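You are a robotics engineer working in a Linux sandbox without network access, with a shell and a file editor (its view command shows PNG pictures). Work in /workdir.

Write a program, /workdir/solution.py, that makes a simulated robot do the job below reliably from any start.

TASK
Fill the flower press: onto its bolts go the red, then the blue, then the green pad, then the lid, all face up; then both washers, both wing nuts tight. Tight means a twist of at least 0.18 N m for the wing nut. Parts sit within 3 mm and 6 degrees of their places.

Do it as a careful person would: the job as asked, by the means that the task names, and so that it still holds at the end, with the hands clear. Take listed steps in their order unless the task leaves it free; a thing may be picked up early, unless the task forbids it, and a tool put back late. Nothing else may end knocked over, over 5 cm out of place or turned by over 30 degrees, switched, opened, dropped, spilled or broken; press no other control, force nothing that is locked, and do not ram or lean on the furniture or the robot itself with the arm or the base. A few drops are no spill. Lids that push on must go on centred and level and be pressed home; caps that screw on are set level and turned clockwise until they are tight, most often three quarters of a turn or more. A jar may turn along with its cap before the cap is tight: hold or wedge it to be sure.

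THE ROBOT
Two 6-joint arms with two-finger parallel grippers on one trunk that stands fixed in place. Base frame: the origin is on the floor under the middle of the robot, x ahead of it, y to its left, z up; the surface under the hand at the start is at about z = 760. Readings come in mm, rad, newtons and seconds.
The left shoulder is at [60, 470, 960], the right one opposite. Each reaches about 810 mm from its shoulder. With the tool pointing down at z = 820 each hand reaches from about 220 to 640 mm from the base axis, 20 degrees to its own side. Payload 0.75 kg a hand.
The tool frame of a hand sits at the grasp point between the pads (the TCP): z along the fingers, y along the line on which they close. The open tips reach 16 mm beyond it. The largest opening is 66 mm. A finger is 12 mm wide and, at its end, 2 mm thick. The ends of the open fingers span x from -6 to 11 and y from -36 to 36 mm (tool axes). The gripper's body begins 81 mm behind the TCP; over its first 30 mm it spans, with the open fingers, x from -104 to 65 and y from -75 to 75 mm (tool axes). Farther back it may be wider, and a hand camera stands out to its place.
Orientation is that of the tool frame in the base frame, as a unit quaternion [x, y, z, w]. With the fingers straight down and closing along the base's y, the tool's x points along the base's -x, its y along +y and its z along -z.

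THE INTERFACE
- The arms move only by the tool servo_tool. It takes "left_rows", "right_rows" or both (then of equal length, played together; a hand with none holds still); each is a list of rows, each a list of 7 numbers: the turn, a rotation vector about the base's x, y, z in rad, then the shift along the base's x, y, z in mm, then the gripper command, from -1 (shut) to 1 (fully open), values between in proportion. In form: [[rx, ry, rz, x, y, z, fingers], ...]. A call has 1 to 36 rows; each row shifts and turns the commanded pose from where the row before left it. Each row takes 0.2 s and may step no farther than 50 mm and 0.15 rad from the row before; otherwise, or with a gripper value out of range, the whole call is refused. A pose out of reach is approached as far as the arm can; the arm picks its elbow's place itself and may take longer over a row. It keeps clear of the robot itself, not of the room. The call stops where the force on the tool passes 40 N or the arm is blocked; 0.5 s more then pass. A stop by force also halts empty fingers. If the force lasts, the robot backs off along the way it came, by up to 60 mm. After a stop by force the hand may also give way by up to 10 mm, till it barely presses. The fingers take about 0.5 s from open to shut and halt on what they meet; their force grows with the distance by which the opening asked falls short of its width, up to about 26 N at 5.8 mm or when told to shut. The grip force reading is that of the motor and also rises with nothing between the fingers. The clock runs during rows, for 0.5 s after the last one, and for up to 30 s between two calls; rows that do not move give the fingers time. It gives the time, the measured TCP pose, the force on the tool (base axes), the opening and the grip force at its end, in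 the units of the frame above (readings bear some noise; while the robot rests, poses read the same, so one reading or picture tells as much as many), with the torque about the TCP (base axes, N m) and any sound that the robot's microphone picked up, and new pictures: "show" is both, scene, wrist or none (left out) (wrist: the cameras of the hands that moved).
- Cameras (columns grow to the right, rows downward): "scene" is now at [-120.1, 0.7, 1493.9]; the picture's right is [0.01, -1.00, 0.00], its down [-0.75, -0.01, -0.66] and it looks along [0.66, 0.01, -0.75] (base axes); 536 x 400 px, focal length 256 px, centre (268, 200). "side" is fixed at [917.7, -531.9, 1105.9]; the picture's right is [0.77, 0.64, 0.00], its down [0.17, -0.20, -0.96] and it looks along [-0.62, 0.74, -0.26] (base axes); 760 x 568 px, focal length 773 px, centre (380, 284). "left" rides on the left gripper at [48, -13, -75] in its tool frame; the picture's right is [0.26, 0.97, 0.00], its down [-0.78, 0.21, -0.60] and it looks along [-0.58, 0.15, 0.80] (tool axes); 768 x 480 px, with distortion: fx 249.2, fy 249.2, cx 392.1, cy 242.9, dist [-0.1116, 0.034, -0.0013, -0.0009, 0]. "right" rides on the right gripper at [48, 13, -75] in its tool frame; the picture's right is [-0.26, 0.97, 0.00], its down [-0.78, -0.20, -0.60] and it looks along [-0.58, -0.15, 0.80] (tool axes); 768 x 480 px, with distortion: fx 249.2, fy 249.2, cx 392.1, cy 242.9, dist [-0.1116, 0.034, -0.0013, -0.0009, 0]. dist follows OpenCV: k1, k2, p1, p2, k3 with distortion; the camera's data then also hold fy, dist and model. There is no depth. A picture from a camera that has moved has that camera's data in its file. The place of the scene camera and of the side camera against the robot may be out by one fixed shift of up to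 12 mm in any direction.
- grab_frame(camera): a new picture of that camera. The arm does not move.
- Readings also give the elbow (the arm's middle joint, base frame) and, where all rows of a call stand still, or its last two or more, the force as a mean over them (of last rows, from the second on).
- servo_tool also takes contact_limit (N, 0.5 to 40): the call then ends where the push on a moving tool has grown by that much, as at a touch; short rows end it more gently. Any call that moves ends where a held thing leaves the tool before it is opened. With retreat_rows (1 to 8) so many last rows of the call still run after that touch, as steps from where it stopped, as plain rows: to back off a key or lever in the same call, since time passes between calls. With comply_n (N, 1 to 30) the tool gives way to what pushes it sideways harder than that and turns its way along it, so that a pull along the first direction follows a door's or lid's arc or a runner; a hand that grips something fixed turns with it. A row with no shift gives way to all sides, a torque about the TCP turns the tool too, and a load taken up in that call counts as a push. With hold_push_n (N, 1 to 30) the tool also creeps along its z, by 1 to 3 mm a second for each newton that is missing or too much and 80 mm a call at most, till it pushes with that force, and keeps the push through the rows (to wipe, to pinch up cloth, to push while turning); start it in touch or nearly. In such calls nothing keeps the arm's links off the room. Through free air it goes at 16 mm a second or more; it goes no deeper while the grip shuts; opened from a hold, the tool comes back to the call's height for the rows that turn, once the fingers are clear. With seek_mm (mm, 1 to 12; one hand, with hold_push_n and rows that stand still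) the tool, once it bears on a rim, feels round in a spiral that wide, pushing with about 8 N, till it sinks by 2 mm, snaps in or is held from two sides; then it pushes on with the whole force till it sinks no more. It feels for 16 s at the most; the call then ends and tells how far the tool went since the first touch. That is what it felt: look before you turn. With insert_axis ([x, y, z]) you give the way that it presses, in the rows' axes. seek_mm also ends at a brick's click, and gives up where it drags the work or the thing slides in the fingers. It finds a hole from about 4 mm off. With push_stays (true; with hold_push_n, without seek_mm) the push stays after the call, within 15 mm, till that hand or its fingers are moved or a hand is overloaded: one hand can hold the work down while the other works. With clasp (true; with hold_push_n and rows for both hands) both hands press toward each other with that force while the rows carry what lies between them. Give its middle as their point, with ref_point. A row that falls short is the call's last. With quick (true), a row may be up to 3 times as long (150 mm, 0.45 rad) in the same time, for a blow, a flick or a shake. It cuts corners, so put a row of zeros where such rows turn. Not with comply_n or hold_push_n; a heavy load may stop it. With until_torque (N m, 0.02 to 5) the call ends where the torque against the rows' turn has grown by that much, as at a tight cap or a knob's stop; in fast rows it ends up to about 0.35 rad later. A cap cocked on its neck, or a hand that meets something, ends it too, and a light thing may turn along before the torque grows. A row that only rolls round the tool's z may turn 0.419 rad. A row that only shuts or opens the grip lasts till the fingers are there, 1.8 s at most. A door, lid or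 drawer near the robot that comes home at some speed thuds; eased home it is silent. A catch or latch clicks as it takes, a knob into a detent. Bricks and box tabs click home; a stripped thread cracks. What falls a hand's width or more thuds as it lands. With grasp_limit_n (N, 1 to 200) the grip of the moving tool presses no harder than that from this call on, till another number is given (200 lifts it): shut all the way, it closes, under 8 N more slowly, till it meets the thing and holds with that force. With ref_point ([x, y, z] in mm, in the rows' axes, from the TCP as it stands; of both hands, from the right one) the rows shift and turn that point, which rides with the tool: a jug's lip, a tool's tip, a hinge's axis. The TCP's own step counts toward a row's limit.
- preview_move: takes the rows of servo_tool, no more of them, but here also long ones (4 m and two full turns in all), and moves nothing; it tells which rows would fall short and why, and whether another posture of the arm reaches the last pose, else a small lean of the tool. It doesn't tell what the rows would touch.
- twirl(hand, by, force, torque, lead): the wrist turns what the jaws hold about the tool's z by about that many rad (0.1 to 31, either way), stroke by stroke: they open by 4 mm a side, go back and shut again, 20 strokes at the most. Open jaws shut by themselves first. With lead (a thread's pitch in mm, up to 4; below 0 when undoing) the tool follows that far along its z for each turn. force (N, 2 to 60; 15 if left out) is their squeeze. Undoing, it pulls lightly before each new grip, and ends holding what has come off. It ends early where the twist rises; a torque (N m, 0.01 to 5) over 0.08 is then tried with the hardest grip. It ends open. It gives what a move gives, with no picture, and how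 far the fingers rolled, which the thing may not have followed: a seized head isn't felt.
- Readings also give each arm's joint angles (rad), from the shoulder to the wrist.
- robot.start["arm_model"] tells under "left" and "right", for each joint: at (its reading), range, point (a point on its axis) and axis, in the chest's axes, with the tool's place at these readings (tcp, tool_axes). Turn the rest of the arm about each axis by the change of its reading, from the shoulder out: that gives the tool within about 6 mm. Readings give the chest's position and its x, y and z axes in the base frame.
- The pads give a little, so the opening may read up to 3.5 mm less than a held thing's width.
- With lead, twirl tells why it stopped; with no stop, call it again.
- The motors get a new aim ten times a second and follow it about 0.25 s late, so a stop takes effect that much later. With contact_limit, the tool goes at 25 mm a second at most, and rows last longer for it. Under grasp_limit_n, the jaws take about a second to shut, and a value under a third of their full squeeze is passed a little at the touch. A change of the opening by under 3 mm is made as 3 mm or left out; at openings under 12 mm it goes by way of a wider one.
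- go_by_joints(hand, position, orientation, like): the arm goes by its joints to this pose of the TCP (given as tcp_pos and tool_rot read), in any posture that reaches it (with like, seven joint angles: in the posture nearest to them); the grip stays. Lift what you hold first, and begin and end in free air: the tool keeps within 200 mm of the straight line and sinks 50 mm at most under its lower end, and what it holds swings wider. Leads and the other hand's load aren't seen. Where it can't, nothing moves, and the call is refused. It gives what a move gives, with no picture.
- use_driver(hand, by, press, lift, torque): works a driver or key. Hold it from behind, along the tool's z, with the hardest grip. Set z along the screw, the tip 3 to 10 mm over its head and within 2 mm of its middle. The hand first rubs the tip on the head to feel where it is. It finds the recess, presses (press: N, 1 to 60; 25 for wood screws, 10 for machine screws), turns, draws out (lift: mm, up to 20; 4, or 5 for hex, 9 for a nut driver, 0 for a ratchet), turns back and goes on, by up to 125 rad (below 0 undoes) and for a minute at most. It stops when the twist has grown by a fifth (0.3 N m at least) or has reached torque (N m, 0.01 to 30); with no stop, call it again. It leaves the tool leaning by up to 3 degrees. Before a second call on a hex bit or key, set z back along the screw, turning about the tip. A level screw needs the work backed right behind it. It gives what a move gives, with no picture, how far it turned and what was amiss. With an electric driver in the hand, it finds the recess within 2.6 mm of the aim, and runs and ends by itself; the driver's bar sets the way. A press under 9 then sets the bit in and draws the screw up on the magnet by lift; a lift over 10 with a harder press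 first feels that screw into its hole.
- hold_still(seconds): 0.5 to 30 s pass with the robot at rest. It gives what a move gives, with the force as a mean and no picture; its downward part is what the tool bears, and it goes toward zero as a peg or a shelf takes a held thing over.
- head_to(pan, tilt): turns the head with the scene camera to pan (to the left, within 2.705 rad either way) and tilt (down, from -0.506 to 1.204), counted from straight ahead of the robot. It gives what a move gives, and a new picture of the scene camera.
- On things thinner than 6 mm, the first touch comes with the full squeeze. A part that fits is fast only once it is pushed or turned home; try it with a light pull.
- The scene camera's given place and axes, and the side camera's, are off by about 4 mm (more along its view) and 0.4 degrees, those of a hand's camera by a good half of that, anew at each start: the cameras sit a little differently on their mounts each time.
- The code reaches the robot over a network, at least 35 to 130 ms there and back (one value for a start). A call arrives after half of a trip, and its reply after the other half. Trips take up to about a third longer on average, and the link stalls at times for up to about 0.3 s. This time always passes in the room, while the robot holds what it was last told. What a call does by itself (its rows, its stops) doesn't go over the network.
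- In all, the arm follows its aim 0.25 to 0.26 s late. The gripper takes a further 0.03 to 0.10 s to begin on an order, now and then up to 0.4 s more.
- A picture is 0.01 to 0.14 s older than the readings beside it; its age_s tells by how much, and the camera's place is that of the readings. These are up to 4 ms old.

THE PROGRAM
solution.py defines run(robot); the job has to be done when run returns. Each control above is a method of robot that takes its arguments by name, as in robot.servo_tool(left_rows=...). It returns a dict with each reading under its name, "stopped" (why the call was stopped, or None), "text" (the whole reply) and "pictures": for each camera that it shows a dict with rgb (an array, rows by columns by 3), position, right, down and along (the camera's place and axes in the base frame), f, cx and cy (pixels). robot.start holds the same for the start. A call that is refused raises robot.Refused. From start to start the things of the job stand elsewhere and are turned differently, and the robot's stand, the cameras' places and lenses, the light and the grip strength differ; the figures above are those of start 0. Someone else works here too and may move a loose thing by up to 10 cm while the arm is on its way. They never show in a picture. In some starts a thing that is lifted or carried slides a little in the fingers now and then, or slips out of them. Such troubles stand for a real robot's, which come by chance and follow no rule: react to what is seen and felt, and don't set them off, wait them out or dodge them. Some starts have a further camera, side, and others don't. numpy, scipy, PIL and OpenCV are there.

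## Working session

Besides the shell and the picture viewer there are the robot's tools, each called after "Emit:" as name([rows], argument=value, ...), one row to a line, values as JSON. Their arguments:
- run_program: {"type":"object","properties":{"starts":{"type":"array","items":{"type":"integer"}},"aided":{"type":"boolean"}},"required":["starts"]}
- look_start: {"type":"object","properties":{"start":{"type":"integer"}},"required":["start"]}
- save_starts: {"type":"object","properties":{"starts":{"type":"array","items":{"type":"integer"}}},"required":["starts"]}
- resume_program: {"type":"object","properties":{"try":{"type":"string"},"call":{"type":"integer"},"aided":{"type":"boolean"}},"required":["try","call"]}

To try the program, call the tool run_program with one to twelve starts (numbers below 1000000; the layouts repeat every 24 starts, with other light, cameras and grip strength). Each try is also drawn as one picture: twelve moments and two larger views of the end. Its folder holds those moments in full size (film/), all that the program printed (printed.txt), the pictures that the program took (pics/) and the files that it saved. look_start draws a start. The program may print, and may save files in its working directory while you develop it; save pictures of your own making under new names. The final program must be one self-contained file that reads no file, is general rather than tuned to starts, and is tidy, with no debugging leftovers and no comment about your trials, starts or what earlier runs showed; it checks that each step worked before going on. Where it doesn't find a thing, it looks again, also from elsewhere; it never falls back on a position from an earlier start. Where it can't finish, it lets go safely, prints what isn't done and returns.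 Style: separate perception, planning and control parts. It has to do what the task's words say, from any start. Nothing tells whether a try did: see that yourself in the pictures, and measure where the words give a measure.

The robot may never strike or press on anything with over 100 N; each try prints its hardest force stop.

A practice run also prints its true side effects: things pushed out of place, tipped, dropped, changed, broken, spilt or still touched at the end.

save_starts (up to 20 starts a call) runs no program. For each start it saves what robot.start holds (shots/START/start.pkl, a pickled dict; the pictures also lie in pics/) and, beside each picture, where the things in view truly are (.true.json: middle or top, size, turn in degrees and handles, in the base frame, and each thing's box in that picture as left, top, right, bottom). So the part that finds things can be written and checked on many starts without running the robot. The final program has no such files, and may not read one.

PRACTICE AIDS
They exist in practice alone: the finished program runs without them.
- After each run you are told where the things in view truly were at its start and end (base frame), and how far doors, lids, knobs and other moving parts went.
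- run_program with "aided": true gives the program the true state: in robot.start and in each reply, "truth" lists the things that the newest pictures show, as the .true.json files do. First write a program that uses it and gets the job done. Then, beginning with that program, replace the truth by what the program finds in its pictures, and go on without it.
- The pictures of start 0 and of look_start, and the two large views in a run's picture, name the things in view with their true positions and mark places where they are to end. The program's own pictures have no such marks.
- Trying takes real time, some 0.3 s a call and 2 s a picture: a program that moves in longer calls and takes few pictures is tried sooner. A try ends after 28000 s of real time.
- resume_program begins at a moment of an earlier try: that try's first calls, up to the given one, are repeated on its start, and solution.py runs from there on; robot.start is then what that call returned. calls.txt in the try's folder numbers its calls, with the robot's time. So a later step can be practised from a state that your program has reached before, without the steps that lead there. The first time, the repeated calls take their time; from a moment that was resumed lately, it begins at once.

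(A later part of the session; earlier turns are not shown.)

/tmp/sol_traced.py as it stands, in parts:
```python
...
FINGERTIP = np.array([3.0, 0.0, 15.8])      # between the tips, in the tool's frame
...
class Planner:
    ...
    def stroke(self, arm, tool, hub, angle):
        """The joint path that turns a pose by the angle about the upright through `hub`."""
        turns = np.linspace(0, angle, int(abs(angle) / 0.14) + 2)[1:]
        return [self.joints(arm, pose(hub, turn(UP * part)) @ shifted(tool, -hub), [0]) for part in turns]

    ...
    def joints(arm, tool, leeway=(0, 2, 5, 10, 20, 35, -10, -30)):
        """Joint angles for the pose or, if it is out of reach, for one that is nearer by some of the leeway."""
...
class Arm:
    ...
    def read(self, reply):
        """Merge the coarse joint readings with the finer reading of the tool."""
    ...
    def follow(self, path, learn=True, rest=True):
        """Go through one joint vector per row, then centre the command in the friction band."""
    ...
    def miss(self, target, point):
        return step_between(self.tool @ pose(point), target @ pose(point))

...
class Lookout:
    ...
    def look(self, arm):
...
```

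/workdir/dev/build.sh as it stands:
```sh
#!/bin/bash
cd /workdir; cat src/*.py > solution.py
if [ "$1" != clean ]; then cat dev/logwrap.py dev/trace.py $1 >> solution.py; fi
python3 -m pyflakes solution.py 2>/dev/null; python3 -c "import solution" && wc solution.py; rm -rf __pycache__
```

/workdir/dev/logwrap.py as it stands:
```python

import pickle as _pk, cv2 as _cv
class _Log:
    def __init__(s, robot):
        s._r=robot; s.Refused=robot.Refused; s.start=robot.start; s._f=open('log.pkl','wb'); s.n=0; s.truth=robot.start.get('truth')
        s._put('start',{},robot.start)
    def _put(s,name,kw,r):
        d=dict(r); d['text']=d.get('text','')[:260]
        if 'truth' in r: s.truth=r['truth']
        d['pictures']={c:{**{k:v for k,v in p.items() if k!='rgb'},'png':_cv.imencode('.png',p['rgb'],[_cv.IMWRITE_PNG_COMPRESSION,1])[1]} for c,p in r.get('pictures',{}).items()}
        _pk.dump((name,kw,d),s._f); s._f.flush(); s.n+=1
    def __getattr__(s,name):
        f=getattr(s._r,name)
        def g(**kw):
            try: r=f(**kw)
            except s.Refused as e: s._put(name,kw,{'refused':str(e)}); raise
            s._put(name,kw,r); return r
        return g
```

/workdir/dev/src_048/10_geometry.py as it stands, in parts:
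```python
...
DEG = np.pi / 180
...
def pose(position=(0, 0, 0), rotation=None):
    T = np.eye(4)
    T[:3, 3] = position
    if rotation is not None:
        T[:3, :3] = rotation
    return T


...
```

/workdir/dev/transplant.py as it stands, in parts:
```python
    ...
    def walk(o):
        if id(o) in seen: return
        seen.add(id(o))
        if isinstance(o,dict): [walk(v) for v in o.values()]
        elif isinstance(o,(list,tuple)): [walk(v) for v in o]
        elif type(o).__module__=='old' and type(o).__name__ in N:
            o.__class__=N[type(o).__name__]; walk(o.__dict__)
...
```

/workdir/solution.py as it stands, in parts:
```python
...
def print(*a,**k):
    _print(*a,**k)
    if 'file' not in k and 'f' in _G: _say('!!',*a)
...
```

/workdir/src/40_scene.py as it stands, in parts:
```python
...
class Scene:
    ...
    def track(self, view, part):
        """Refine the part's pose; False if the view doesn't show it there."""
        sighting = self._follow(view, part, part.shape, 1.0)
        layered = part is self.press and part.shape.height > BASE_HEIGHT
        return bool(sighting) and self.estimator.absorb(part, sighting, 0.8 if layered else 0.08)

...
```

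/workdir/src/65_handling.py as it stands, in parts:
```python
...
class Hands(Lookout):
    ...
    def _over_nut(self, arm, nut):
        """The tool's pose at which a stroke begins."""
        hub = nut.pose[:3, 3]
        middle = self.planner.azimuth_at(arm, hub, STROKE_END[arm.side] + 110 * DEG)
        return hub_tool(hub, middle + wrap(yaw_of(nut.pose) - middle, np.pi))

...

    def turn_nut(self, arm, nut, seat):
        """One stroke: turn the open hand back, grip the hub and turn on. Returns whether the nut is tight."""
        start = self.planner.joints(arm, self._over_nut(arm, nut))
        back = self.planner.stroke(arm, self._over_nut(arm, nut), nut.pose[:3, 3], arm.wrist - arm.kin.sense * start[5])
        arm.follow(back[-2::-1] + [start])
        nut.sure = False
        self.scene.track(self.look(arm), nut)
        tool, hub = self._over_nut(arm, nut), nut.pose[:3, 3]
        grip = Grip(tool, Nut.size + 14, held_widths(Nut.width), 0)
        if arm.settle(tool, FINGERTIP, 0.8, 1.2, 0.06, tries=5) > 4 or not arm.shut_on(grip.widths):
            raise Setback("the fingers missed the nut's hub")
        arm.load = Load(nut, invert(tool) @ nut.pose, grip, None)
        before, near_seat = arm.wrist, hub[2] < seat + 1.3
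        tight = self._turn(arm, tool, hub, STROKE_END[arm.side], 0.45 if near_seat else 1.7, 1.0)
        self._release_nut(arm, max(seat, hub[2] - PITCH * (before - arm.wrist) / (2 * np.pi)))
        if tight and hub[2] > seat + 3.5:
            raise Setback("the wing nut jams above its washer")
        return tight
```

```bash
cd /workdir && cp -r src dev/src_055 && python3 - <<'E'
p='src/65_handling.py'
s=open(p).read()
old='''    def turn_nut(self, arm, nut, seat):
        """One stroke: turn the open hand back, grip the hub and turn on. Returns whether the nut is tight."""
        start = self.planner.joints(arm, self._over_nut(arm, nut))
        back = self.planner.stroke(arm, self._over_nut(arm, nut), nut.pose[:3, 3], arm.wrist - arm.kin.sense * start[5])
        arm.follow(back[-2::-1] + [start])
        nut.sure = False
        self.scene.track(self.look(arm), nut)
        tool, hub = self._over_nut(arm, nut), nut.pose[:3, 3]
'''
new='''    def _turn_back(self, arm, nut):
        """Turn the open hand about the nut to where a stroke begins."""
        start = self.planner.joints(arm, self._over_nut(arm, nut))
        back = self.planner.stroke(arm, self._over_nut(arm, nut), nut.pose[:3, 3], arm.wrist - arm.kin.sense * start[5])
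        arm.follow(back[-2::-1] + [start])

    def turn_nut(self, arm, nut, seat):
        """One stroke: turn the open hand back, grip the hub and turn on. Returns whether the nut is tight."""
        self._turn_back(arm, nut)
        nut.sure = False
        self.scene.track(self.look(arm), nut)
        tool, hub = self._over_nut(arm, nut), nut.pose[:3, 3]
        if abs(arm.miss(tool, FINGERTIP)[5]) > 25 * DEG:
            self._turn_back(arm, nut)
'''
assert old in s
open(p,'w').write(s.replace(old,new))
E
dev/build.sh clean; cat src/10_geometry.py src/15_kinematics.py src/45_planning.py
```

```text
  2881  17100 144343 solution.py

# ======================================================================================
# Geometry
# ======================================================================================

DEG = np.pi / 180
X_AXIS, Y_AXIS, UP = np.eye(3)


def unit(v):
    v = np.asarray(v, float)
    return v / np.maximum(np.linalg.norm(v, axis=-1, keepdims=True), 1e-12)


def wrap(angle, period=2 * np.pi):
    return (angle + period / 2) % period - period / 2


def skew(v):
    return np.array([[0, -v[2], v[1]], [v[2], 0, -v[0]], [-v[1], v[0], 0]], float)


def circle(n):
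    angle = (np.arange(n) + 0.5) * 2 * np.pi / n
    return np.stack([np.cos(angle), np.sin(angle), np.zeros(n)], 1)


def turn(rotvec):
    return cv2.Rodrigues(np.asarray(rotvec, float))[0]


def rotvec_of(matrix):
    w = np.array([matrix[2, 1] - matrix[1, 2], matrix[0, 2] - matrix[2, 0], matrix[1, 0] - matrix[0, 1]]) / 2
    sine, cosine = np.linalg.norm(w), (np.trace(matrix) - 1) / 2
    if cosine < -0.9:
        return Rotation.from_matrix(matrix).as_rotvec()
    return w * (np.arctan2(sine, cosine) / sine if sine > 1e-9 else 1.0)


def pose(position=(0, 0, 0), rotation=None):
    T = np.eye(4)
    T[:3, 3] = position
    if rotation is not None:
        T[:3, :3] = rotation
    return T


def level_pose(x, y, z, yaw):
    return pose((x, y, z), turn(UP * yaw))


def invert(T):
    return pose(-T[:3, :3].T @ T[:3, 3], T[:3, :3].T)


def apply(T, points):
    return np.asarray(points, float) @ T[:3, :3].T + T[:3, 3]


def shifted(T, by):
    return pose(T[:3, 3] + by, T[:3, :3])


def hinged(T, point, rotvec):
    """T turned about a point, both given in its own frame."""
    return T @ pose(point, turn(rotvec)) @ pose(-point)


def yaw_of(T):
    return np.arctan2(T[1, 0], T[0, 0])


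def angle_between(a, b):
    return float(np.arccos(np.clip(unit(a) @ unit(b), -1, 1)))


def nudged(T, step):
    """T shifted by step[:3] and turned about its own origin by step[3:], both in base axes."""
    return pose(T[:3, 3] + step[:3], turn(step[3:]) @ T[:3, :3])


def step_between(A, B):
    """The step that nudges A onto B."""
    return np.concatenate([B[:3, 3] - A[:3, 3], rotvec_of(B[:3, :3] @ A[:3, :3].T)])


def carried_step(lever):
    """Matrix that maps a body's step at one point to its step at a point `lever` away."""
    M = np.eye(6)
    M[:3, 3:] = -skew(lever)
    return M


def spread(slide, lift, tilt, spin):
    """Covariance of a pose step, from standard deviations in mm and rad."""
    return np.diag(np.array([slide, slide, lift, tilt, tilt, spin], float) ** 2)


def tilt_of(T):
    return angle_between(T[:3, 2], UP)


def flat_distance(a, b):
    return np.linalg.norm((np.asarray(a) - b)[..., :2], axis=-1)


def azimuth_of(v):
    return np.arctan2(v[1], v[0])


def ramp(value, zero, one):
    return np.clip((value - zero) / (one - zero), 0, 1)

JOINTS = [0, 1, 3, 4, 5, 6]         # the entries of a seven-angle reading that move
LIMIT_CARE = np.array([1, 0.15, 1, 1, 1, 1])        # the shoulder's command stays off its limit, as the arm sags toward it


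class Kinematics:
    """One arm. Joint angles are as read; `offsets` and the shift `stand` turn read poses into true ones."""

    def __init__(self, start, side):
        model, chest = start["arm_model"][side], np.array(start["chest position"])
        self.limits = np.array(model["range"])[JOINTS]
        self.offsets, self.stand = np.zeros(6), np.zeros(3)
        self._set_home(unit(np.array(model["axis"])[JOINTS]), np.array(model["point"])[JOINTS] + chest,
                       pose(model["tcp"] + chest, Rotation.from_matrix(np.array(model["tool_axes"]).T).as_matrix()))
        self._set_home(*self._chain(-np.array(model["at"])[JOINTS]))
        self.shoulder, elbow, wrist = self._points[[1, 2, 4]]
        self._links = elbow - self.shoulder, wrist - elbow
        self._length = np.linalg.norm(self._links, axis=1).sum()
        self._wrist_in_tool = apply(invert(self._home), wrist)
        self.sense = -np.sign(self._axes[5] @ self._home[:3, 2])        # 1 if the last joint turns anticlockwise

    def _set_home(self, axes, points, tool):
        self._axes, self._points, self._home = axes, points, tool

    def _chain(self, q):
        R, t, axes, points = np.eye(3), np.zeros(3), np.empty((6, 3)), np.empty((6, 3))
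        for i in range(6):
            axes[i], points[i] = R @ self._axes[i], R @ self._points[i] + t
            R = R @ turn(self._axes[i] * q[i])
            t = points[i] - R @ self._points[i]
        return axes, points, pose(t, R) @ self._home

    def read_tool(self, q):
        return self._chain(q)[2]

    def tool(self, q):
        return shifted(self._chain(q + self.offsets)[2], self.stand)

    def _to_wrist(self, tool):
        return apply(tool, self._wrist_in_tool) - self.stand - self.shoulder

    def slack(self, tool):
        """How much farther the arm could stretch."""
        return self._length - np.linalg.norm(self._to_wrist(tool))

    def jacobian(self, q, point):
        axes, points, _ = self._chain(q + self.offsets)
        return np.vstack([np.cross(axes, point - self.stand - points).T, axes.T])

    def solve(self, tool, margin=0.06):
        """Joint angles for a true tool pose (elbow up, wrist bent down), or None."""
        a = self._axes
        wrist = self._to_wrist(tool)
        ahead = unit(np.cross(a[1], UP))
        upper, fore = (np.linalg.norm(link) for link in self._links)
        upper_rise, fore_rise = (np.arctan2(link[2], link @ ahead) for link in self._links)
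        cosine = (wrist @ wrist - upper ** 2 - fore ** 2) / (2 * upper * fore)
        if not -0.95 < cosine < np.cos(0.3):
            return None
        bend = np.arccos(cosine)
        rise = np.arctan2(wrist[2], np.hypot(*wrist[:2])) + np.arctan2(fore * np.sin(bend), upper + fore * cosine)
        q = np.zeros(6)
        q[0] = wrap(np.arctan2(wrist[1], wrist[0]) - np.arctan2(ahead[1], ahead[0])) * np.sign(a[0, 2])
        q[1] = upper_rise - rise
        q[2] = wrap(bend - upper_rise + fore_rise)
        rest = (turn(a[0] * q[0]) @ turn(a[1] * q[1]) @ turn(a[2] * q[2])).T @ tool[:3, :3] @ self._home[:3, :3].T
        frame = np.array([a[3], a[4], np.cross(a[3], a[4])])
        rest = frame @ rest @ frame.T
        q[3] = np.arctan2(rest[1, 0], -rest[2, 0])
        q[4] = np.arccos(np.clip(rest[0, 0], -1, 1))
        q[5] = np.arctan2(rest[0, 1], rest[0, 2]) * np.sign(a[5] @ a[3])
        q -= self.offsets
        within_limits = (np.minimum(q - self.limits[:, 0], self.limits[:, 1] - q) > margin * LIMIT_CARE).all()
        return q if within_limits and q[4] > 0.22 and abs(q[3]) < 2.3 else None



# ======================================================================================
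# Planning 1: ways to grip
# ======================================================================================

Goal = namedtuple("Goal", "pose cost")
SLAB_OPENING = 61
LYING_LEANS = *range(-35, 46, 5), 48, 51


class Grip(namedtuple("Grip", "tool opening widths cost bear", defaults=[0.0])):
    """The tool's pose, the opening beforehand, the range of openings that mean a good hold, what speaks against it,
    and how much farther down to aim so that the fingertips bear on the table."""

    def above(self, height):
        """A pose on the way in, with the part in the plane midway between the fingers."""
        return shifted(self.tool, unit(UP - self.tool[:3, 1] * self.tool[2, 1]) * height)


def hand_axes(azimuth, lean=0.0, roll=0.0):
    """Fingers down, then leaning toward the azimuth; the camera is on the far side from it, low if lean > 0."""
    return turn(UP * azimuth) @ turn(-Y_AXIS * lean) @ np.diag([-1.0, 1.0, -1.0]) @ turn(UP * roll)


def pinch(point, axes, floor):
    """The tool pose that has the point midway between the fingers and their lowest corner at the height `floor`."""
    depth = (point[2] - floor - FINGER_CUTS[0, 1] * abs(axes[2, 0])) / -axes[2, 2]
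    return pose(point + axes @ (UP * depth - FINGERTIP), axes)


def held_widths(width):
    return width - 4.0, width + 1.8


def width_grips(part, alongs, leans):
    """A slab across its width, if there is room with the fingertips past its lower face.
    With a slight lean the camera sees both holes."""
    T = part.pose if part.pose[2, 2] > 0 else part.shape.turned_over(part.pose)
    return [Grip(T @ pinch(part.shape.middle / 2 + X_AXIS * along, hand_axes(azimuth, lean * DEG), floor), SLAB_OPENING,
                 held_widths(SLAB_WIDTH), cost + ((lean - 15) / 25) ** 2 + ((abs(along) - alongs[0]) / 25) ** 2)
            for floor, cost in ((-4.5, 0), (1.2, 1), (4.5, 8)) for azimuth in (0, np.pi) for lean in leans for along in alongs]


def slab_grips(part):
    return width_grips(part, (0, -10, 10, -20, 20, -35, 35, -60, 60), range(-30, 41, 5))


def stacking_grips(part):
    """For a slab that is to go over the bolts: from a hand that leans far, it hides them."""
    return [grip._replace(cost=grip.cost + 5 * ramp(-grip.tool[2, 0], np.sin(30 * DEG), np.sin(38 * DEG)))
            for grip in slab_grips(part)]


def end_grips(part):
    """A slab near one end, to turn it over like a page."""
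    return [grip._replace(cost=grip.cost / 3) for grip in width_grips(part, (55, -55), range(-55, 56, 5))]


def edge_grips(part):
    """A slab that leans steeply, by the faces at its upper edge; the jaws may have to turn it into line."""
    shape, upper, grips = part.shape, np.sign(part.pose[2, 1]), []
    for along, askew, depth, azimuth, lean in itertools.product(range(-80, 81, 20), (0, -18, 18), (16, 8), (0, np.pi), (-25, 0, 25, 40)):
        frame = part.pose @ pose((along, upper * (SLAB_WIDTH - depth) / 2, shape.height / 2), turn(-X_AXIS * upper * (90 + askew) * DEG))
        grips.append(Grip(frame @ pinch(np.zeros(3), hand_axes(azimuth, lean * DEG), -depth / 2), round(shape.height + depth + 6),
                          (shape.height - 4, shape.height + 5), (along / 60) ** 2 + (askew / 18) ** 2 + (lean / 35) ** 2 + 32 / depth))
    return grips


def upright_grips(part):
    """A flat washer by its rim, or a standing nut by its hub."""
    is_nut = isinstance(part.shape, Nut)
    return [Grip(part.pose @ pinch(UP * 5.5, hand_axes(azimuth * DEG, lean * DEG), 2.0 if is_nut and not lean else 1.0),
                 round(part.shape.width + 15), held_widths(part.shape.width), (lean / 30) ** 2)
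            for azimuth in range(0, 360, 180 if is_nut else 15) for lean in (0, 10, 20, 28, 35, 42, -10, -20, -28, -35)]


def askew_grips(part):
    """A standing nut by its hub from another side, only to move it; the fingers turn its wings out of their way."""
    return [Grip(part.pose @ pinch(UP * 5.5, hand_axes((side + askew) * DEG, lean * DEG), 1.0), round(part.shape.size + 6),
                 (part.shape.width - 4, part.shape.width + 8), 1 + (lean / 30) ** 2 + (askew / 35) ** 2)
            for side in (0, 180) for askew in (-25, 25, -45, 45, -60, 60) for lean in LYING_LEANS]


def hub_grips(part):
    """Straight down, so that the wrist can turn the nut."""
    return [grip for grip in upright_grips(part) if not grip.cost]


def span_grips(part):
    """A lying part where it is widest, so that leaning the hand over sets it upright. A nut may have one wing down:
    the hand tilts a little to that side, and the low corners of the fingers go to the wings' tips."""
    shape, T, grips = part.shape, part.pose, []
    foot = np.append(apply(T, shape.waist)[:2], apply(T, shape.hull)[:, 2].min())
    level = unit(np.cross(UP, T[:3, 2]))
    roll = np.cross(level, T[:3, 0]) * np.sign(T[:3, 0] @ level) * isinstance(shape, Nut)
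    for azimuth, lean in itertools.product((-90, 90), LYING_LEANS):
        axes = turn(roll / 4) @ hand_axes(azimuth_of(level) + azimuth * DEG, lean * DEG)
        tips = (foot - unit(axes[:, 0] * [1, 1, 0]) * 5.3 * np.sin(2.5 * lean * DEG)
                + UP * (1.2 + np.abs(axes[2, :2]) @ [6, shape.size / 2]))
        grips.append(Grip(pose(tips - axes @ FINGERTIP, axes), round(shape.size + 10), held_widths(shape.size), (lean / 45) ** 2, 4.0))
    return grips


def axis_grips(part):
    """A lying part along its axis, only to bring it nearer; the fingers turn it into line."""
    shape, T = part.shape, part.pose
    length, low = shape.hull[:, 2].max(), apply(T, shape.hull)[:, 2].min()
    return [Grip(pinch(apply(T, UP * length / 2), hand_axes(azimuth_of(T[:3, 2]) + (side + askew) * DEG, lean * DEG), low + 1.2),
                 round(length + 24), (shape.height - 4, length + 8), (lean / 45) ** 2 + (askew / 20) ** 2)
            for side in (-90, 90) for askew in (0, -12, 12, -24, 24) for lean in LYING_LEANS]


def press_grips(part, bolt=None):
    """By the sides of the base, clear of the bolts and of a hand that works on the given one."""
    grips, skin = [], gripper(FULL_OPENING).skin
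    for along, azimuth, lean in itertools.product(range(-70, 71, 10), (0, np.pi), (-36, -30, -20, 20, 30, 38, 45)):
        tool = pinch(np.array([along, 0, 8.0]), hand_axes(azimuth, lean * DEG), 2.5)
        points = apply(tool, skin)
        body = points[skin[:, 2] < -60]
        gap = min(part.shape.gap(body).min(), Sweep().gap(points - bolt.foot).min() if bolt else np.inf)
        if gap > 5:
            grips.append(Grip(part.pose @ tool, SLAB_OPENING, (SLAB_WIDTH - 4, SLAB_WIDTH + 3),
                              ramp(gap, 15, 5) + (along / 120) ** 2))
    return grips


def hub_tool(hub, azimuth):
    """The pose of a hand that is to turn a nut whose underside is at the point `hub`."""
    return pinch(hub + UP * 5, hand_axes(azimuth), hub[2] + 2.5)
```

```bash
cd /workdir && python3 - <<'E'
import ast,re,collections
s=open('solution.py').read()
t=ast.parse(s)
names=collections.Counter(re.findall(r'[A-Za-z_][A-Za-z_0-9]*',s))
for n in ast.walk(t):
    if isinstance(n,(ast.FunctionDef,ast.ClassDef)) and names[n.name]<2 and not n.name.startswith('__'): print('unused def',n.name)
    if isinstance(n,ast.Assign):
        for x in n.targets:
            for y in ast.walk(x):
                if isinstance(y,ast.Name) and names[y.id]<2: print('unused name',y.id)
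                if isinstance(y,ast.Attribute) and names[y.attr]<2: print('unused attr',y.attr)
print(max(len(l) for l in s.splitlines()), len(s.splitlines()))
E
grep -n -i -E "print\(|open\(|pickle|truth|start [0-9]|trial|debug|TODO|earlier|layout|run [0-9]" solution.py
```

```text
unused def run
unused attr force
139 2881
2868:            print("Setback in '%s': %s" % (name, setback))
2881:    print("Not done: " + "; ".join(name for name, _ in steps) if steps else "The press is filled and both wing nuts are tight.")
```

```bash
cd /workdir && grep -n "\.force" dev/trace.py dev/logwrap.py dev/drops.py dev/hard.py dev/play.py; sed -i '/self.force = np.array(reply/d' src/50_control.py && dev/build.sh clean && tail -5 solution.py && md5sum solution.py && cp solution.py dev/solution_056.py
```

```text
dev/trace.py:32:_tr(Hands,'_touch_down',None,lambda s,r,a,t,*k:'landing %s miss %s F%s'%(r*[1,1,74],a.miss(t,a.load.hold[:3,3])*[1,1,1,57,57,57],a.force))
  2880  17095 144284 solution.py
        steps.pop(0)
    for arm in job.arms.values():
        with contextlib.suppress(Setback):
            job.hands.park(arm)
    print("Not done: " + "; ".join(name for name, _ in steps) if steps else "The press is filled and both wing nuts are tight.")
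ebfb12eab0c365ece051cc642c2096a6  solution.py
```

```bash
cd /workdir && sed -i "s/ miss %s F%s'%(r\*\[1,1,74\],a.miss(t,a.load.hold\[:3,3\])\*\[1,1,1,57,57,57\],a.force))/ miss %s'%(r*[1,1,74],a.miss(t,a.load.hold[:3,3])*[1,1,1,57,57,57]))/" dev/trace.py && sed -n 32p dev/trace.py
```

```text
_tr(Hands,'_touch_down',None,lambda s,r,a,t,*k:'landing %s miss %s'%(r*[1,1,74],a.miss(t,a.load.hold[:3,3])*[1,1,1,57,57,57]))
```

Emit:
run_program(starts=[206,207,208,209,210,211,212,213,214,215,240,276], aided=false)

```text
start 206: the program ran to its end; ended at 1732 s after 875 calls; force stops 0; side effects: none; picture: runs/056_start206/film.png
truly, at the start (base frame, mm): flower press base middle [471.0, 103.0, 794.0], turned -77.0 degrees; poppy pad middle [281.0, 6.0, 777.0], turned -90.0 degrees; cornflower pad middle [361.0, 220.0, 777.0], turned -90.0 degrees; blotter pad middle [283.0, 220.0, 777.0], turned -90.0 degrees; flower press lid middle [359.0, 6.0, 779.0], turned -90.0 degrees; thick washer middle [444.0, 250.0, 763.0], turned -156.0 degrees; thick washer middle [339.0, -178.0, 763.0], turned -81.0 degrees; wing nut middle [535.0, 285.0, 766.0], turned -154.0 degrees; wing nut middle [476.0, -52.0, 766.0], turned -168.0 degrees; drying board middle [321.0, 113.0, 766.0], turned -90.0 degrees
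truly, at the end (base frame, mm): flower press base middle [467.0, 105.0, 794.0], turned -77.0 degrees; poppy pad middle [467.0, 105.0, 778.0], turned -77.0 degrees; cornflower pad middle [467.0, 106.0, 787.0], turned 103.0 degrees; blotter pad middle [466.0, 105.0, 796.0], turned 103.0 degrees; flower press lid middle [467.0, 105.0, 807.0], turned -77.0 degrees; thick washer middle [450.0, 177.0, 816.0], turned -157.0 degrees; thick washer middle [484.0, 33.0, 816.0], turned -159.0 degrees; wing nut middle [450.0, 177.0, 829.0], turned -44.0 degrees; wing nut middle [483.0, 33.0, 829.0], turned 44.0 degrees; round brush middle [564.0, -475.0, 775.0], turned 90.0 degrees; drying board middle [321.0, 113.0, 766.0], turned -90.0 degrees
truly, parts that move: sketchbook cover turns from 0 (shut) to 180 (open) degrees: 180 at the start, 180 to 180 on the way, 180 at the end; painted page turns from 0 (shut) to 180 (open) degrees: -0 at the start, -0 to -0 on the way, -0 at the end
Setback in 'slide the press back to its place': the press is no longer where it was
The press is filled and both wing nuts are tight.

start 207: the program ran to its end; ended at 2026 s after 994 calls; force stops 0; side effects: none; picture: runs/056_start207/film.png
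truly, at the start (base frame, mm): flower press base middle [519.0, 52.0, 794.0], turned -96.0 degrees; poppy pad middle [338.0, -45.0, 777.0], turned -90.0 degrees; cornflower pad middle [416.0, 169.0, 777.0], turned -90.0 degrees; blotter pad middle [338.0, 169.0, 777.0], turned -90.0 degrees; flower press lid middle [487.0, -199.0, 766.0], turned -3.0 degrees; thick washer middle [510.0, 191.0, 763.0], turned 158.0 degrees; thick washer middle [385.0, -183.0, 763.0], turned -133.0 degrees; wing nut middle [662.0, 231.0, 766.0], turned -170.0 degrees; wing nut middle [504.0, -140.0, 766.0], turned 6.0 degrees; drying board middle [377.0, 62.0, 766.0], turned -90.0 degrees
truly, at the end (base frame, mm): flower press base middle [515.0, 50.0, 794.0], turned -100.0 degrees; poppy pad middle [514.0, 49.0, 778.0], turned -100.0 degrees; cornflower pad middle [515.0, 49.0, 787.0], turned 80.0 degrees; blotter pad middle [515.0, 49.0, 796.0], turned 80.0 degrees; flower press lid middle [515.0, 49.0, 807.0], turned 81.0 degrees; thick washer middle [526.0, 123.0, 816.0], turned 160.0 degrees; thick washer middle [503.0, -23.0, 816.0], turned 163.0 degrees; wing nut middle [527.0, 123.0, 829.0], turned 148.0 degrees; wing nut middle [502.0, -23.0, 829.0], turned -149.0 degrees; round brush middle [614.0, -525.0, 775.0], turned 90.0 degrees; drying board middle [377.0, 62.0, 766.0], turned -90.0 degrees
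truly, parts that move: sketchbook cover turns from 0 (shut) to 180 (open) degrees: 180 at the start, 180 to 180 on the way, 180 at the end; painted page turns from 0 (shut) to 180 (open) degrees: -0 at the start, -0 to -0 on the way, -0 at the end; top art cabinet drawer slides from 0 (shut) to 415 (open) mm: 0 at the start, 0 to 0 on the way, 0 at the end
Setback in 'tighten the left wing nut': the wing nut is no longer where it was
The press is filled and both wing nuts are tight.

start 208: the program ran to its end; ended at 1589 s after 847 calls; force stops 0; side effects: none; picture: runs/056_start208/film.png
truly, at the start (base frame, mm): flower press base middle [465.0, 73.0, 794.0], turned -86.0 degrees; poppy pad middle [280.0, -14.0, 777.0], turned -91.0 degrees; cornflower pad middle [363.0, 198.0, 777.0], turned -91.0 degrees; blotter pad middle [285.0, 200.0, 777.0], turned -91.0 degrees; flower press lid middle [345.0, -84.0, 778.0], turned 91.0 degrees; thick washer middle [449.0, 213.0, 763.0], turned 32.0 degrees; thick washer middle [469.0, -173.0, 763.0], turned -88.0 degrees; wing nut middle [475.0, 279.0, 766.0], turned 97.0 degrees; wing nut middle [428.0, -80.0, 766.0], turned 110.0 degrees; drying board middle [321.0, 92.0, 766.0], turned -91.0 degrees; sketchbook cover middle [699.0, -240.0, 762.0], turned to 180.0 degrees (shut 0.0, open 180.0); round brush middle [564.0, -475.0, 775.0], turned 90.0 degrees; large paper block middle [755.0, -15.0, 765.0], turned -87.0 degrees
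truly, at the end (base frame, mm): flower press base middle [467.0, 80.0, 794.0], turned -86.0 degrees; poppy pad middle [467.0, 79.0, 778.0], turned -86.0 degrees; cornflower pad middle [467.0, 80.0, 787.0], turned 94.0 degrees; blotter pad middle [468.0, 80.0, 796.0], turned 94.0 degrees; flower press lid middle [467.0, 79.0, 807.0], turned 95.0 degrees; thick washer middle [462.0, 154.0, 816.0], turned 26.0 degrees; thick washer middle [473.0, 7.0, 816.0], turned -18.0 degrees; wing nut middle [462.0, 154.0, 829.0], turned -38.0 degrees; wing nut middle [472.0, 6.0, 829.0], turned -134.0 degrees; round brush middle [564.0, -475.0, 775.0], turned 90.0 degrees; drying board middle [321.0, 92.0, 766.0], turned -91.0 degrees
truly, parts that move: sketchbook cover turns from 0 (shut) to 180 (open) degrees: 180 at the start, 180 to 180 on the way, 180 at the end; painted page turns from 0 (shut) to 180 (open) degrees: -0 at the start, -0 to -0 on the way, -0 at the end
The press is filled and both wing nuts are tight.

start 209: the program ran to its end; ended at 1633 s after 826 calls; force stops 0; side effects: none; picture: runs/056_start209/film.png
truly, at the start (base frame, mm): flower press base middle [490.0, 60.0, 794.0], turned -93.0 degrees; poppy pad middle [338.0, -45.0, 777.0], turned -90.0 degrees; cornflower pad middle [416.0, 169.0, 777.0], turned -90.0 degrees; blotter pad middle [338.0, 169.0, 777.0], turned -90.0 degrees; flower press lid middle [416.0, -45.0, 779.0], turned -90.0 degrees; thick washer middle [509.0, 208.0, 763.0], turned 74.0 degrees; thick washer middle [507.0, -132.0, 763.0], turned -174.0 degrees; wing nut middle [577.0, 234.0, 766.0], turned 21.0 degrees; wing nut middle [484.0, -203.0, 766.0], turned -23.0 degrees; drying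 board middle [377.0, 62.0, 766.0], turned -90.0 degrees
truly, at the end (base frame, mm): flower press base middle [486.0, 64.0, 794.0], turned -93.0 degrees; poppy pad middle [486.0, 65.0, 778.0], turned -93.0 degrees; cornflower pad middle [485.0, 65.0, 787.0], turned 87.0 degrees; blotter pad middle [486.0, 65.0, 796.0], turned 87.0 degrees; flower press lid middle [485.0, 65.0, 807.0], turned -93.0 degrees; thick washer middle [490.0, 138.0, 816.0], turned 80.0 degrees; thick washer middle [481.0, -9.0, 816.0], turned -130.0 degrees; wing nut middle [490.0, 138.0, 829.0], turned 118.0 degrees; wing nut middle [482.0, -10.0, 829.0], turned -148.0 degrees; round brush middle [614.0, -525.0, 775.0], turned 90.0 degrees
truly, parts that move: sketchbook cover turns from 0 (shut) to 180 (open) degrees: 180 at the start, 180 to 180 on the way, 180 at the end; painted page turns from 0 (shut) to 180 (open) degrees: -0 at the start, -0 to -0 on the way, -0 at the end
The press is filled and both wing nuts are tight.

start 210: the program ran to its end; ended at 1731 s after 897 calls; force stops 0; side effects: none; picture: runs/056_start210/film.png
truly, at the start (base frame, mm): flower press base middle [448.0, 72.0, 794.0], turned -78.0 degrees; poppy pad middle [282.0, -65.0, 777.0], turned -89.0 degrees; cornflower pad middle [357.0, 150.0, 777.0], turned -89.0 degrees; blotter pad middle [279.0, 149.0, 777.0], turned -89.0 degrees; flower press lid middle [360.0, -64.0, 779.0], turned -89.0 degrees; thick washer middle [445.0, 199.0, 763.0], turned -75.0 degrees; thick washer middle [401.0, -200.0, 763.0], turned 13.0 degrees; wing nut middle [591.0, 12.0, 766.0], turned 155.0 degrees; wing nut middle [446.0, -96.0, 766.0], turned -15.0 degrees; drying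 board middle [319.0, 42.0, 766.0], turned -89.0 degrees; sketch block middle [775.0, 140.0, 764.0], turned -95.0 degrees
truly, at the end (base frame, mm): flower press base middle [447.0, 73.0, 794.0], turned -78.0 degrees; poppy pad middle [447.0, 72.0, 778.0], turned -78.0 degrees; cornflower pad middle [447.0, 72.0, 787.0], turned 103.0 degrees; blotter pad middle [448.0, 72.0, 796.0], turned 103.0 degrees; flower press lid middle [447.0, 72.0, 807.0], turned -77.0 degrees; thick washer middle [431.0, 145.0, 816.0], turned -35.0 degrees; thick washer middle [464.0, 1.0, 816.0], turned -147.0 degrees; wing nut middle [431.0, 145.0, 829.0], turned -53.0 degrees; wing nut middle [463.0, 1.0, 829.0], turned -114.0 degrees; round brush middle [564.0, -525.0, 775.0], turned 90.0 degrees
truly, parts that move: sketchbook cover turns from 0 (shut) to 180 (open) degrees: 180 at the start, 180 to 180 on the way, 180 at the end; painted page turns from 0 (shut) to 180 (open) degrees: -0 at the start, -0 to -0 on the way, -0 at the end
Setback in 'put the right washer on': the washer is no longer where it was
The press is filled and both wing nuts are tight.

start 211: the program ran to its end; ended at 1605 s after 828 calls; force stops 0; side effects: none; picture: runs/056_start211/film.png
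truly, at the start (base frame, mm): flower press base middle [452.0, 117.0, 794.0], turned -81.0 degrees; poppy pad middle [289.0, -25.0, 777.0], turned -90.0 degrees; cornflower pad middle [366.0, 189.0, 777.0], turned -90.0 degrees; blotter pad middle [288.0, 189.0, 777.0], turned -90.0 degrees; flower press lid middle [367.0, -25.0, 779.0], turned -90.0 degrees; thick washer middle [435.0, 255.0, 763.0], turned -80.0 degrees; thick washer middle [427.0, -76.0, 763.0], turned -99.0 degrees; wing nut middle [501.0, 280.0, 766.0], turned -139.0 degrees; wing nut middle [352.0, -168.0, 766.0], turned -31.0 degrees; drying board middle [328.0, 82.0, 766.0], turned -90.0 degrees
truly, at the end (base frame, mm): flower press base middle [454.0, 121.0, 794.0], turned -81.0 degrees; poppy pad middle [454.0, 121.0, 778.0], turned -81.0 degrees; cornflower pad middle [454.0, 120.0, 787.0], turned 99.0 degrees; blotter pad middle [454.0, 120.0, 796.0], turned 99.0 degrees; flower press lid middle [455.0, 121.0, 807.0], turned -80.0 degrees; thick washer middle [442.0, 194.0, 816.0], turned -70.0 degrees; thick washer middle [467.0, 48.0, 816.0], turned -44.0 degrees; wing nut middle [442.0, 194.0, 829.0], turned -50.0 degrees; wing nut middle [466.0, 48.0, 829.0], turned -115.0 degrees; round brush middle [564.0, -475.0, 775.0], turned 90.0 degrees; drying board middle [328.0, 82.0, 766.0], turned -90.0 degrees
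truly, parts that move: sketchbook cover turns from 0 (shut) to 180 (open) degrees: 180 at the start, 180 to 180 on the way, 180 at the end; painted page turns from 0 (shut) to 180 (open) degrees: -0 at the start, -0 to -0 on the way, -0 at the end
Setback in 'put the right washer on': the washer is no longer where it was
The press is filled and both wing nuts are tight.

start 212: the program ran to its end; ended at 1958 s after 1001 calls; force stops 0; side effects: none; picture: runs/056_start212/film.png
truly, at the start (base frame, mm): flower press base middle [442.0, 112.0, 794.0], turned -90.0 degrees; poppy pad middle [280.0, -31.0, 777.0], turned -92.0 degrees; cornflower pad middle [364.0, 181.0, 777.0], turned -92.0 degrees; blotter pad middle [286.0, 183.0, 777.0], turned -92.0 degrees; flower press lid middle [386.0, -134.0, 775.0], turned 89.0 degrees; thick washer middle [431.0, 241.0, 763.0], turned 8.0 degrees; thick washer middle [443.0, -154.0, 763.0], turned -137.0 degrees; wing nut middle [544.0, 128.0, 766.0], turned 124.0 degrees; wing nut middle [452.0, -77.0, 766.0], turned 53.0 degrees; drying board middle [322.0, 75.0, 766.0], turned -92.0 degrees
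truly, at the end (base frame, mm): flower press base middle [444.0, 109.0, 794.0], turned -91.0 degrees; poppy pad middle [443.0, 108.0, 778.0], turned -91.0 degrees; cornflower pad middle [444.0, 109.0, 787.0], turned 89.0 degrees; blotter pad middle [444.0, 109.0, 796.0], turned 88.0 degrees; flower press lid middle [444.0, 109.0, 807.0], turned -92.0 degrees; thick washer middle [445.0, 183.0, 816.0], turned 51.0 degrees; thick washer middle [443.0, 35.0, 816.0], turned -54.0 degrees; wing nut middle [445.0, 183.0, 829.0], turned -63.0 degrees; wing nut middle [442.0, 35.0, 829.0], turned -144.0 degrees; round brush middle [564.0, -475.0, 775.0], turned 90.0 degrees; drying board middle [322.0, 75.0, 766.0], turned -92.0 degrees
truly, parts that move: sketchbook cover turns from 0 (shut) to 180 (open) degrees: 180 at the start, 180 to 180 on the way, 180 at the end; painted page turns from 0 (shut) to 180 (open) degrees: -0 at the start, -0 to -0 on the way, -0 at the end; craft dryer switch slides from 0 (shut) to 12 (open) mm: 0 at the start, 0 to 0 on the way, 0 at the end; top art cabinet drawer slides from 0 (shut) to 415 (open) mm: 0 at the start, 0 to 0 on the way, 0 at the end
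The press is filled and both wing nuts are tight.

start 213: the program ran to its end; ended at 1701 s after 864 calls; force stops 0; side effects: none; picture: runs/056_start213/film.png
truly, at the start (base frame, mm): flower press base middle [445.0, 69.0, 794.0], turned -99.0 degrees; poppy pad middle [278.0, 6.0, 777.0], turned -91.0 degrees; cornflower pad middle [359.0, 219.0, 777.0], turned -91.0 degrees; blotter pad middle [281.0, 220.0, 777.0], turned -91.0 degrees; flower press lid middle [356.0, 5.0, 779.0], turned -91.0 degrees; thick washer middle [469.0, 213.0, 763.0], turned -102.0 degrees; thick washer middle [460.0, -55.0, 763.0], turned 130.0 degrees; wing nut middle [649.0, 198.0, 766.0], turned -23.0 degrees; wing nut middle [457.0, -127.0, 766.0], turned -129.0 degrees; drying board middle [318.0, 112.0, 766.0], turned -91.0 degrees
truly, at the end (base frame, mm): flower press base middle [448.0, 72.0, 794.0], turned -98.0 degrees; poppy pad middle [448.0, 72.0, 778.0], turned -98.0 degrees; cornflower pad middle [448.0, 71.0, 787.0], turned 82.0 degrees; blotter pad middle [448.0, 72.0, 796.0], turned 82.0 degrees; flower press lid middle [448.0, 71.0, 807.0], turned -98.0 degrees; thick washer middle [458.0, 145.0, 816.0], turned -105.0 degrees; thick washer middle [439.0, -1.0, 816.0], turned 118.0 degrees; wing nut middle [458.0, 145.0, 829.0], turned -37.0 degrees; wing nut middle [438.0, -1.0, 829.0], turned -118.0 degrees; round brush middle [564.0, -475.0, 775.0], turned 90.0 degrees; drying board middle [318.0, 112.0, 766.0], turned -91.0 degrees
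truly, parts that move: sketchbook cover turns from 0 (shut) to 180 (open) degrees: 180 at the start, 180 to 180 on the way, 180 at the end; painted page turns from 0 (shut) to 180 (open) degrees: -0 at the start, -0 to -0 on the way, -0 at the end
The press is filled and both wing nuts are tight.

start 214: the program ran to its end; ended at 1693 s after 912 calls; force stops 0; side effects: none; picture: runs/056_start214/film.png
truly, at the start (base frame, mm): flower press base middle [463.0, 115.0, 794.0], turned -91.0 degrees; poppy pad middle [288.0, 5.0, 777.0], turned -90.0 degrees; cornflower pad middle [366.0, 219.0, 777.0], turned -90.0 degrees; blotter pad middle [288.0, 219.0, 777.0], turned -90.0 degrees; flower press lid middle [407.0, -183.0, 766.0], turned 159.0 degrees; thick washer middle [468.0, 246.0, 763.0], turned -94.0 degrees; thick washer middle [424.0, -3.0, 763.0], turned -82.0 degrees; wing nut middle [579.0, 265.0, 766.0], turned 13.0 degrees; wing nut middle [462.0, -60.0, 766.0], turned -89.0 degrees; drying board middle [327.0, 112.0, 766.0], turned -90.0 degrees
truly, at the end (base frame, mm): flower press base middle [462.0, 116.0, 794.0], turned -93.0 degrees; poppy pad middle [462.0, 116.0, 778.0], turned -93.0 degrees; cornflower pad middle [461.0, 117.0, 787.0], turned 87.0 degrees; blotter pad middle [463.0, 115.0, 796.0], turned 87.0 degrees; flower press lid middle [462.0, 117.0, 807.0], turned 87.0 degrees; thick washer middle [466.0, 190.0, 816.0], turned -56.0 degrees; thick washer middle [459.0, 42.0, 816.0], turned -129.0 degrees; wing nut middle [466.0, 190.0, 829.0], turned 115.0 degrees; wing nut middle [458.0, 42.0, 829.0], turned -139.0 degrees; round brush middle [564.0, -475.0, 775.0], turned 90.0 degrees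; drying board middle [327.0, 112.0, 766.0], turned -90.0 degrees
truly, parts that move: sketchbook cover turns from 0 (shut) to 180 (open) degrees: 180 at the start, 180 to 180 on the way, 180 at the end; painted page turns from 0 (shut) to 180 (open) degrees: -0 at the start, -0 to -0 on the way, -0 at the end
Setback in 'put the right washer on': the washer has tipped in the fingers
The press is filled and both wing nuts are tight.

start 215: the program ran to its end; ended at 1547 s after 790 calls; force stops 0; side effects: none; picture: runs/056_start215/film.png
truly, at the start (base frame, mm): flower press base middle [465.0, 71.0, 794.0], turned -82.0 degrees; poppy pad middle [292.0, -66.0, 777.0], turned -91.0 degrees; cornflower pad middle [372.0, 148.0, 777.0], turned -91.0 degrees; blotter pad middle [294.0, 148.0, 777.0], turned -91.0 degrees; flower press lid middle [370.0, -66.0, 779.0], turned -91.0 degrees; thick washer middle [454.0, 192.0, 763.0], turned -103.0 degrees; thick washer middle [473.0, -116.0, 763.0], turned -172.0 degrees; wing nut middle [590.0, 296.0, 766.0], turned -79.0 degrees; wing nut middle [470.0, -200.0, 766.0], turned -178.0 degrees; drying board middle [332.0, 41.0, 766.0], turned -91.0 degrees
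truly, at the end (base frame, mm): flower press base middle [463.0, 75.0, 794.0], turned -81.0 degrees; poppy pad middle [463.0, 75.0, 778.0], turned -81.0 degrees; cornflower pad middle [464.0, 74.0, 787.0], turned 99.0 degrees; blotter pad middle [462.0, 76.0, 796.0], turned 99.0 degrees; flower press lid middle [463.0, 75.0, 807.0], turned -82.0 degrees; thick washer middle [452.0, 148.0, 816.0], turned -59.0 degrees; thick washer middle [474.0, 2.0, 816.0], turned -87.0 degrees; wing nut middle [452.0, 149.0, 829.0], turned -52.0 degrees; wing nut middle [474.0, 2.0, 829.0], turned -117.0 degrees; round brush middle [564.0, -475.0, 775.0], turned 90.0 degrees
truly, parts that move: sketchbook cover turns from 0 (shut) to 180 (open) degrees: 180 at the start, 180 to 180 on the way, 180 at the end; painted page turns from 0 (shut) to 180 (open) degrees: -0 at the start, -0 to -0 on the way, -0 at the end; top art cabinet drawer slides from 0 (shut) to 415 (open) mm: 0 at the start, 0 to 0 on the way, 0 at the end
Setback in 'put the lid on': stopped in row 8 (left hand): the held thing left the tool; the commanded pose is now the measured one
Setback in 'put the right washer on': the washer is no longer where it was
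The press is filled and both wing nuts are tight.

start 240: the program ran to its end; ended at 1999 s after 1028 calls; force stops 0; side effects: none; picture: runs/056_start240/film.png
truly, at the start (base frame, mm): flower press base middle [499.0, 78.0, 794.0], turned -88.0 degrees; poppy pad middle [334.0, -28.0, 777.0], turned -92.0 degrees; cornflower pad middle [419.0, 183.0, 777.0], turned -92.0 degrees; blotter pad middle [341.0, 186.0, 777.0], turned -92.0 degrees; flower press lid middle [412.0, -31.0, 779.0], turned -92.0 degrees; thick washer middle [511.0, 203.0, 763.0], turned 162.0 degrees; thick washer middle [487.0, -73.0, 763.0], turned 23.0 degrees; wing nut middle [626.0, 215.0, 766.0], turned 102.0 degrees; wing nut middle [445.0, -202.0, 766.0], turned 110.0 degrees; drying board middle [377.0, 77.0, 766.0], turned -92.0 degrees
truly, at the end (base frame, mm): flower press base middle [496.0, 78.0, 794.0], turned -89.0 degrees; poppy pad middle [496.0, 78.0, 778.0], turned -89.0 degrees; cornflower pad middle [497.0, 78.0, 787.0], turned 91.0 degrees; blotter pad middle [497.0, 79.0, 796.0], turned 91.0 degrees; flower press lid middle [496.0, 78.0, 807.0], turned -89.0 degrees; thick washer middle [494.0, 152.0, 816.0], turned -153.0 degrees; thick washer middle [498.0, 4.0, 816.0], turned -5.0 degrees; wing nut middle [495.0, 152.0, 829.0], turned -118.0 degrees; wing nut middle [498.0, 4.0, 829.0], turned 172.0 degrees; round brush middle [614.0, -525.0, 775.0], turned 90.0 degrees; drying board middle [377.0, 77.0, 766.0], turned -92.0 degrees
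truly, parts that move: sketchbook cover turns from 0 (shut) to 180 (open) degrees: 180 at the start, 180 to 180 on the way, 180 at the end; painted page turns from 0 (shut) to 180 (open) degrees: -0 at the start, -0 to -0 on the way, -0 at the end; craft dryer switch slides from 0 (shut) to 12 (open) mm: 0 at the start, 0 to 0 on the way, 0 at the end; top art cabinet drawer slides from 0 (shut) to 415 (open) mm: 0 at the start, 0 to 0 on the way, 0 at the end
Setback in 'stand the wing nuts up': the wing nut is no longer where it was
Setback in 'tighten the left wing nut': the wing nut has slipped
Setback in 'tighten the left wing nut': the wing nut has slipped
Setback in 'tighten the left wing nut': the wing nut has slipped
Setback in 'tighten the left wing nut': the wing nut has slipped
The press is filled and both wing nuts are tight.

start 276: the program ran to its end; ended at 1677 s after 891 calls; force stops 0; side effects: none; picture: runs/056_start276/film.png
truly, at the start (base frame, mm): flower press base middle [439.0, 100.0, 794.0], turned -92.0 degrees; poppy pad middle [284.0, -4.0, 777.0], turned -89.0 degrees; cornflower pad middle [358.0, 212.0, 777.0], turned -89.0 degrees; blotter pad middle [280.0, 210.0, 777.0], turned -89.0 degrees; flower press lid middle [452.0, -35.0, 774.0], turned 177.0 degrees; thick washer middle [466.0, 219.0, 763.0], turned -97.0 degrees; thick washer middle [461.0, -167.0, 763.0], turned 112.0 degrees; wing nut middle [525.0, 200.0, 766.0], turned -44.0 degrees; wing nut middle [308.0, -144.0, 766.0], turned -13.0 degrees; drying board middle [321.0, 104.0, 766.0], turned -89.0 degrees
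truly, at the end (base frame, mm): flower press base middle [446.0, 93.0, 794.0], turned -93.0 degrees; poppy pad middle [446.0, 94.0, 778.0], turned -93.0 degrees; cornflower pad middle [446.0, 93.0, 787.0], turned 87.0 degrees; blotter pad middle [447.0, 93.0, 796.0], turned 87.0 degrees; flower press lid middle [446.0, 94.0, 807.0], turned 87.0 degrees; thick washer middle [449.0, 167.0, 816.0], turned -70.0 degrees; thick washer middle [443.0, 20.0, 816.0], turned 79.0 degrees; wing nut middle [450.0, 167.0, 829.0], turned -51.0 degrees; wing nut middle [443.0, 20.0, 829.0], turned -123.0 degrees; round brush middle [564.0, -475.0, 775.0], turned 90.0 degrees; drying board middle [321.0, 104.0, 766.0], turned -89.0 degrees
truly, parts that move: sketchbook cover turns from 0 (shut) to 180 (open) degrees: 180 at the start, 180 to 180 on the way, 180 at the end; painted page turns from 0 (shut) to 180 (open) degrees: -0 at the start, -0 to -0 on the way, -0 at the end
Setback in 'find the parts': the views don't agree
Setback in 'put the lid on': stopped in row 5 (left hand): the held thing left the tool; the commanded pose is now the measured one
The press is filled and both wing nuts are tight.
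```

```bash
cd /workdir && md5sum solution.py && cat dev/last.py && python3 dev/last.py 056 && ls runs/056_start240 && head -5 runs/056_start240/calls.txt
```

```text
ebfb12eab0c365ece051cc642c2096a6  solution.py
import sys,glob,cv2,numpy as np,re
ims=[]
for r in sorted(glob.glob('runs/%s_start*'%sys.argv[1])):
    fs=sorted(glob.glob(r+'/pics/*.png'),key=lambda f:int(re.search(r'/(\d+)_[a-z]+\.png',f)[1]))
    im=cv2.imread(fs[-1])[0:400,120:660].copy(); cv2.putText(im,r[-3:],(5,25),0,.9,(0,0,255),2); ims.append(cv2.resize(im,(450,333),interpolation=cv2.INTER_AREA))
while len(ims)%4: ims.append(ims[0]*0)
cv2.imwrite('viz/a.png',np.vstack([np.hstack(ims[i:i+4]) for i in range(0,len(ims),4)]))
calls.txt
film
film.png
pics
printed.txt
solution.py
1 0.8 s go_by_joints
2 5.0 s servo_tool
3 5.8 s go_by_joints
4 8.6 s servo_tool
5 9.7 s hold_still
```

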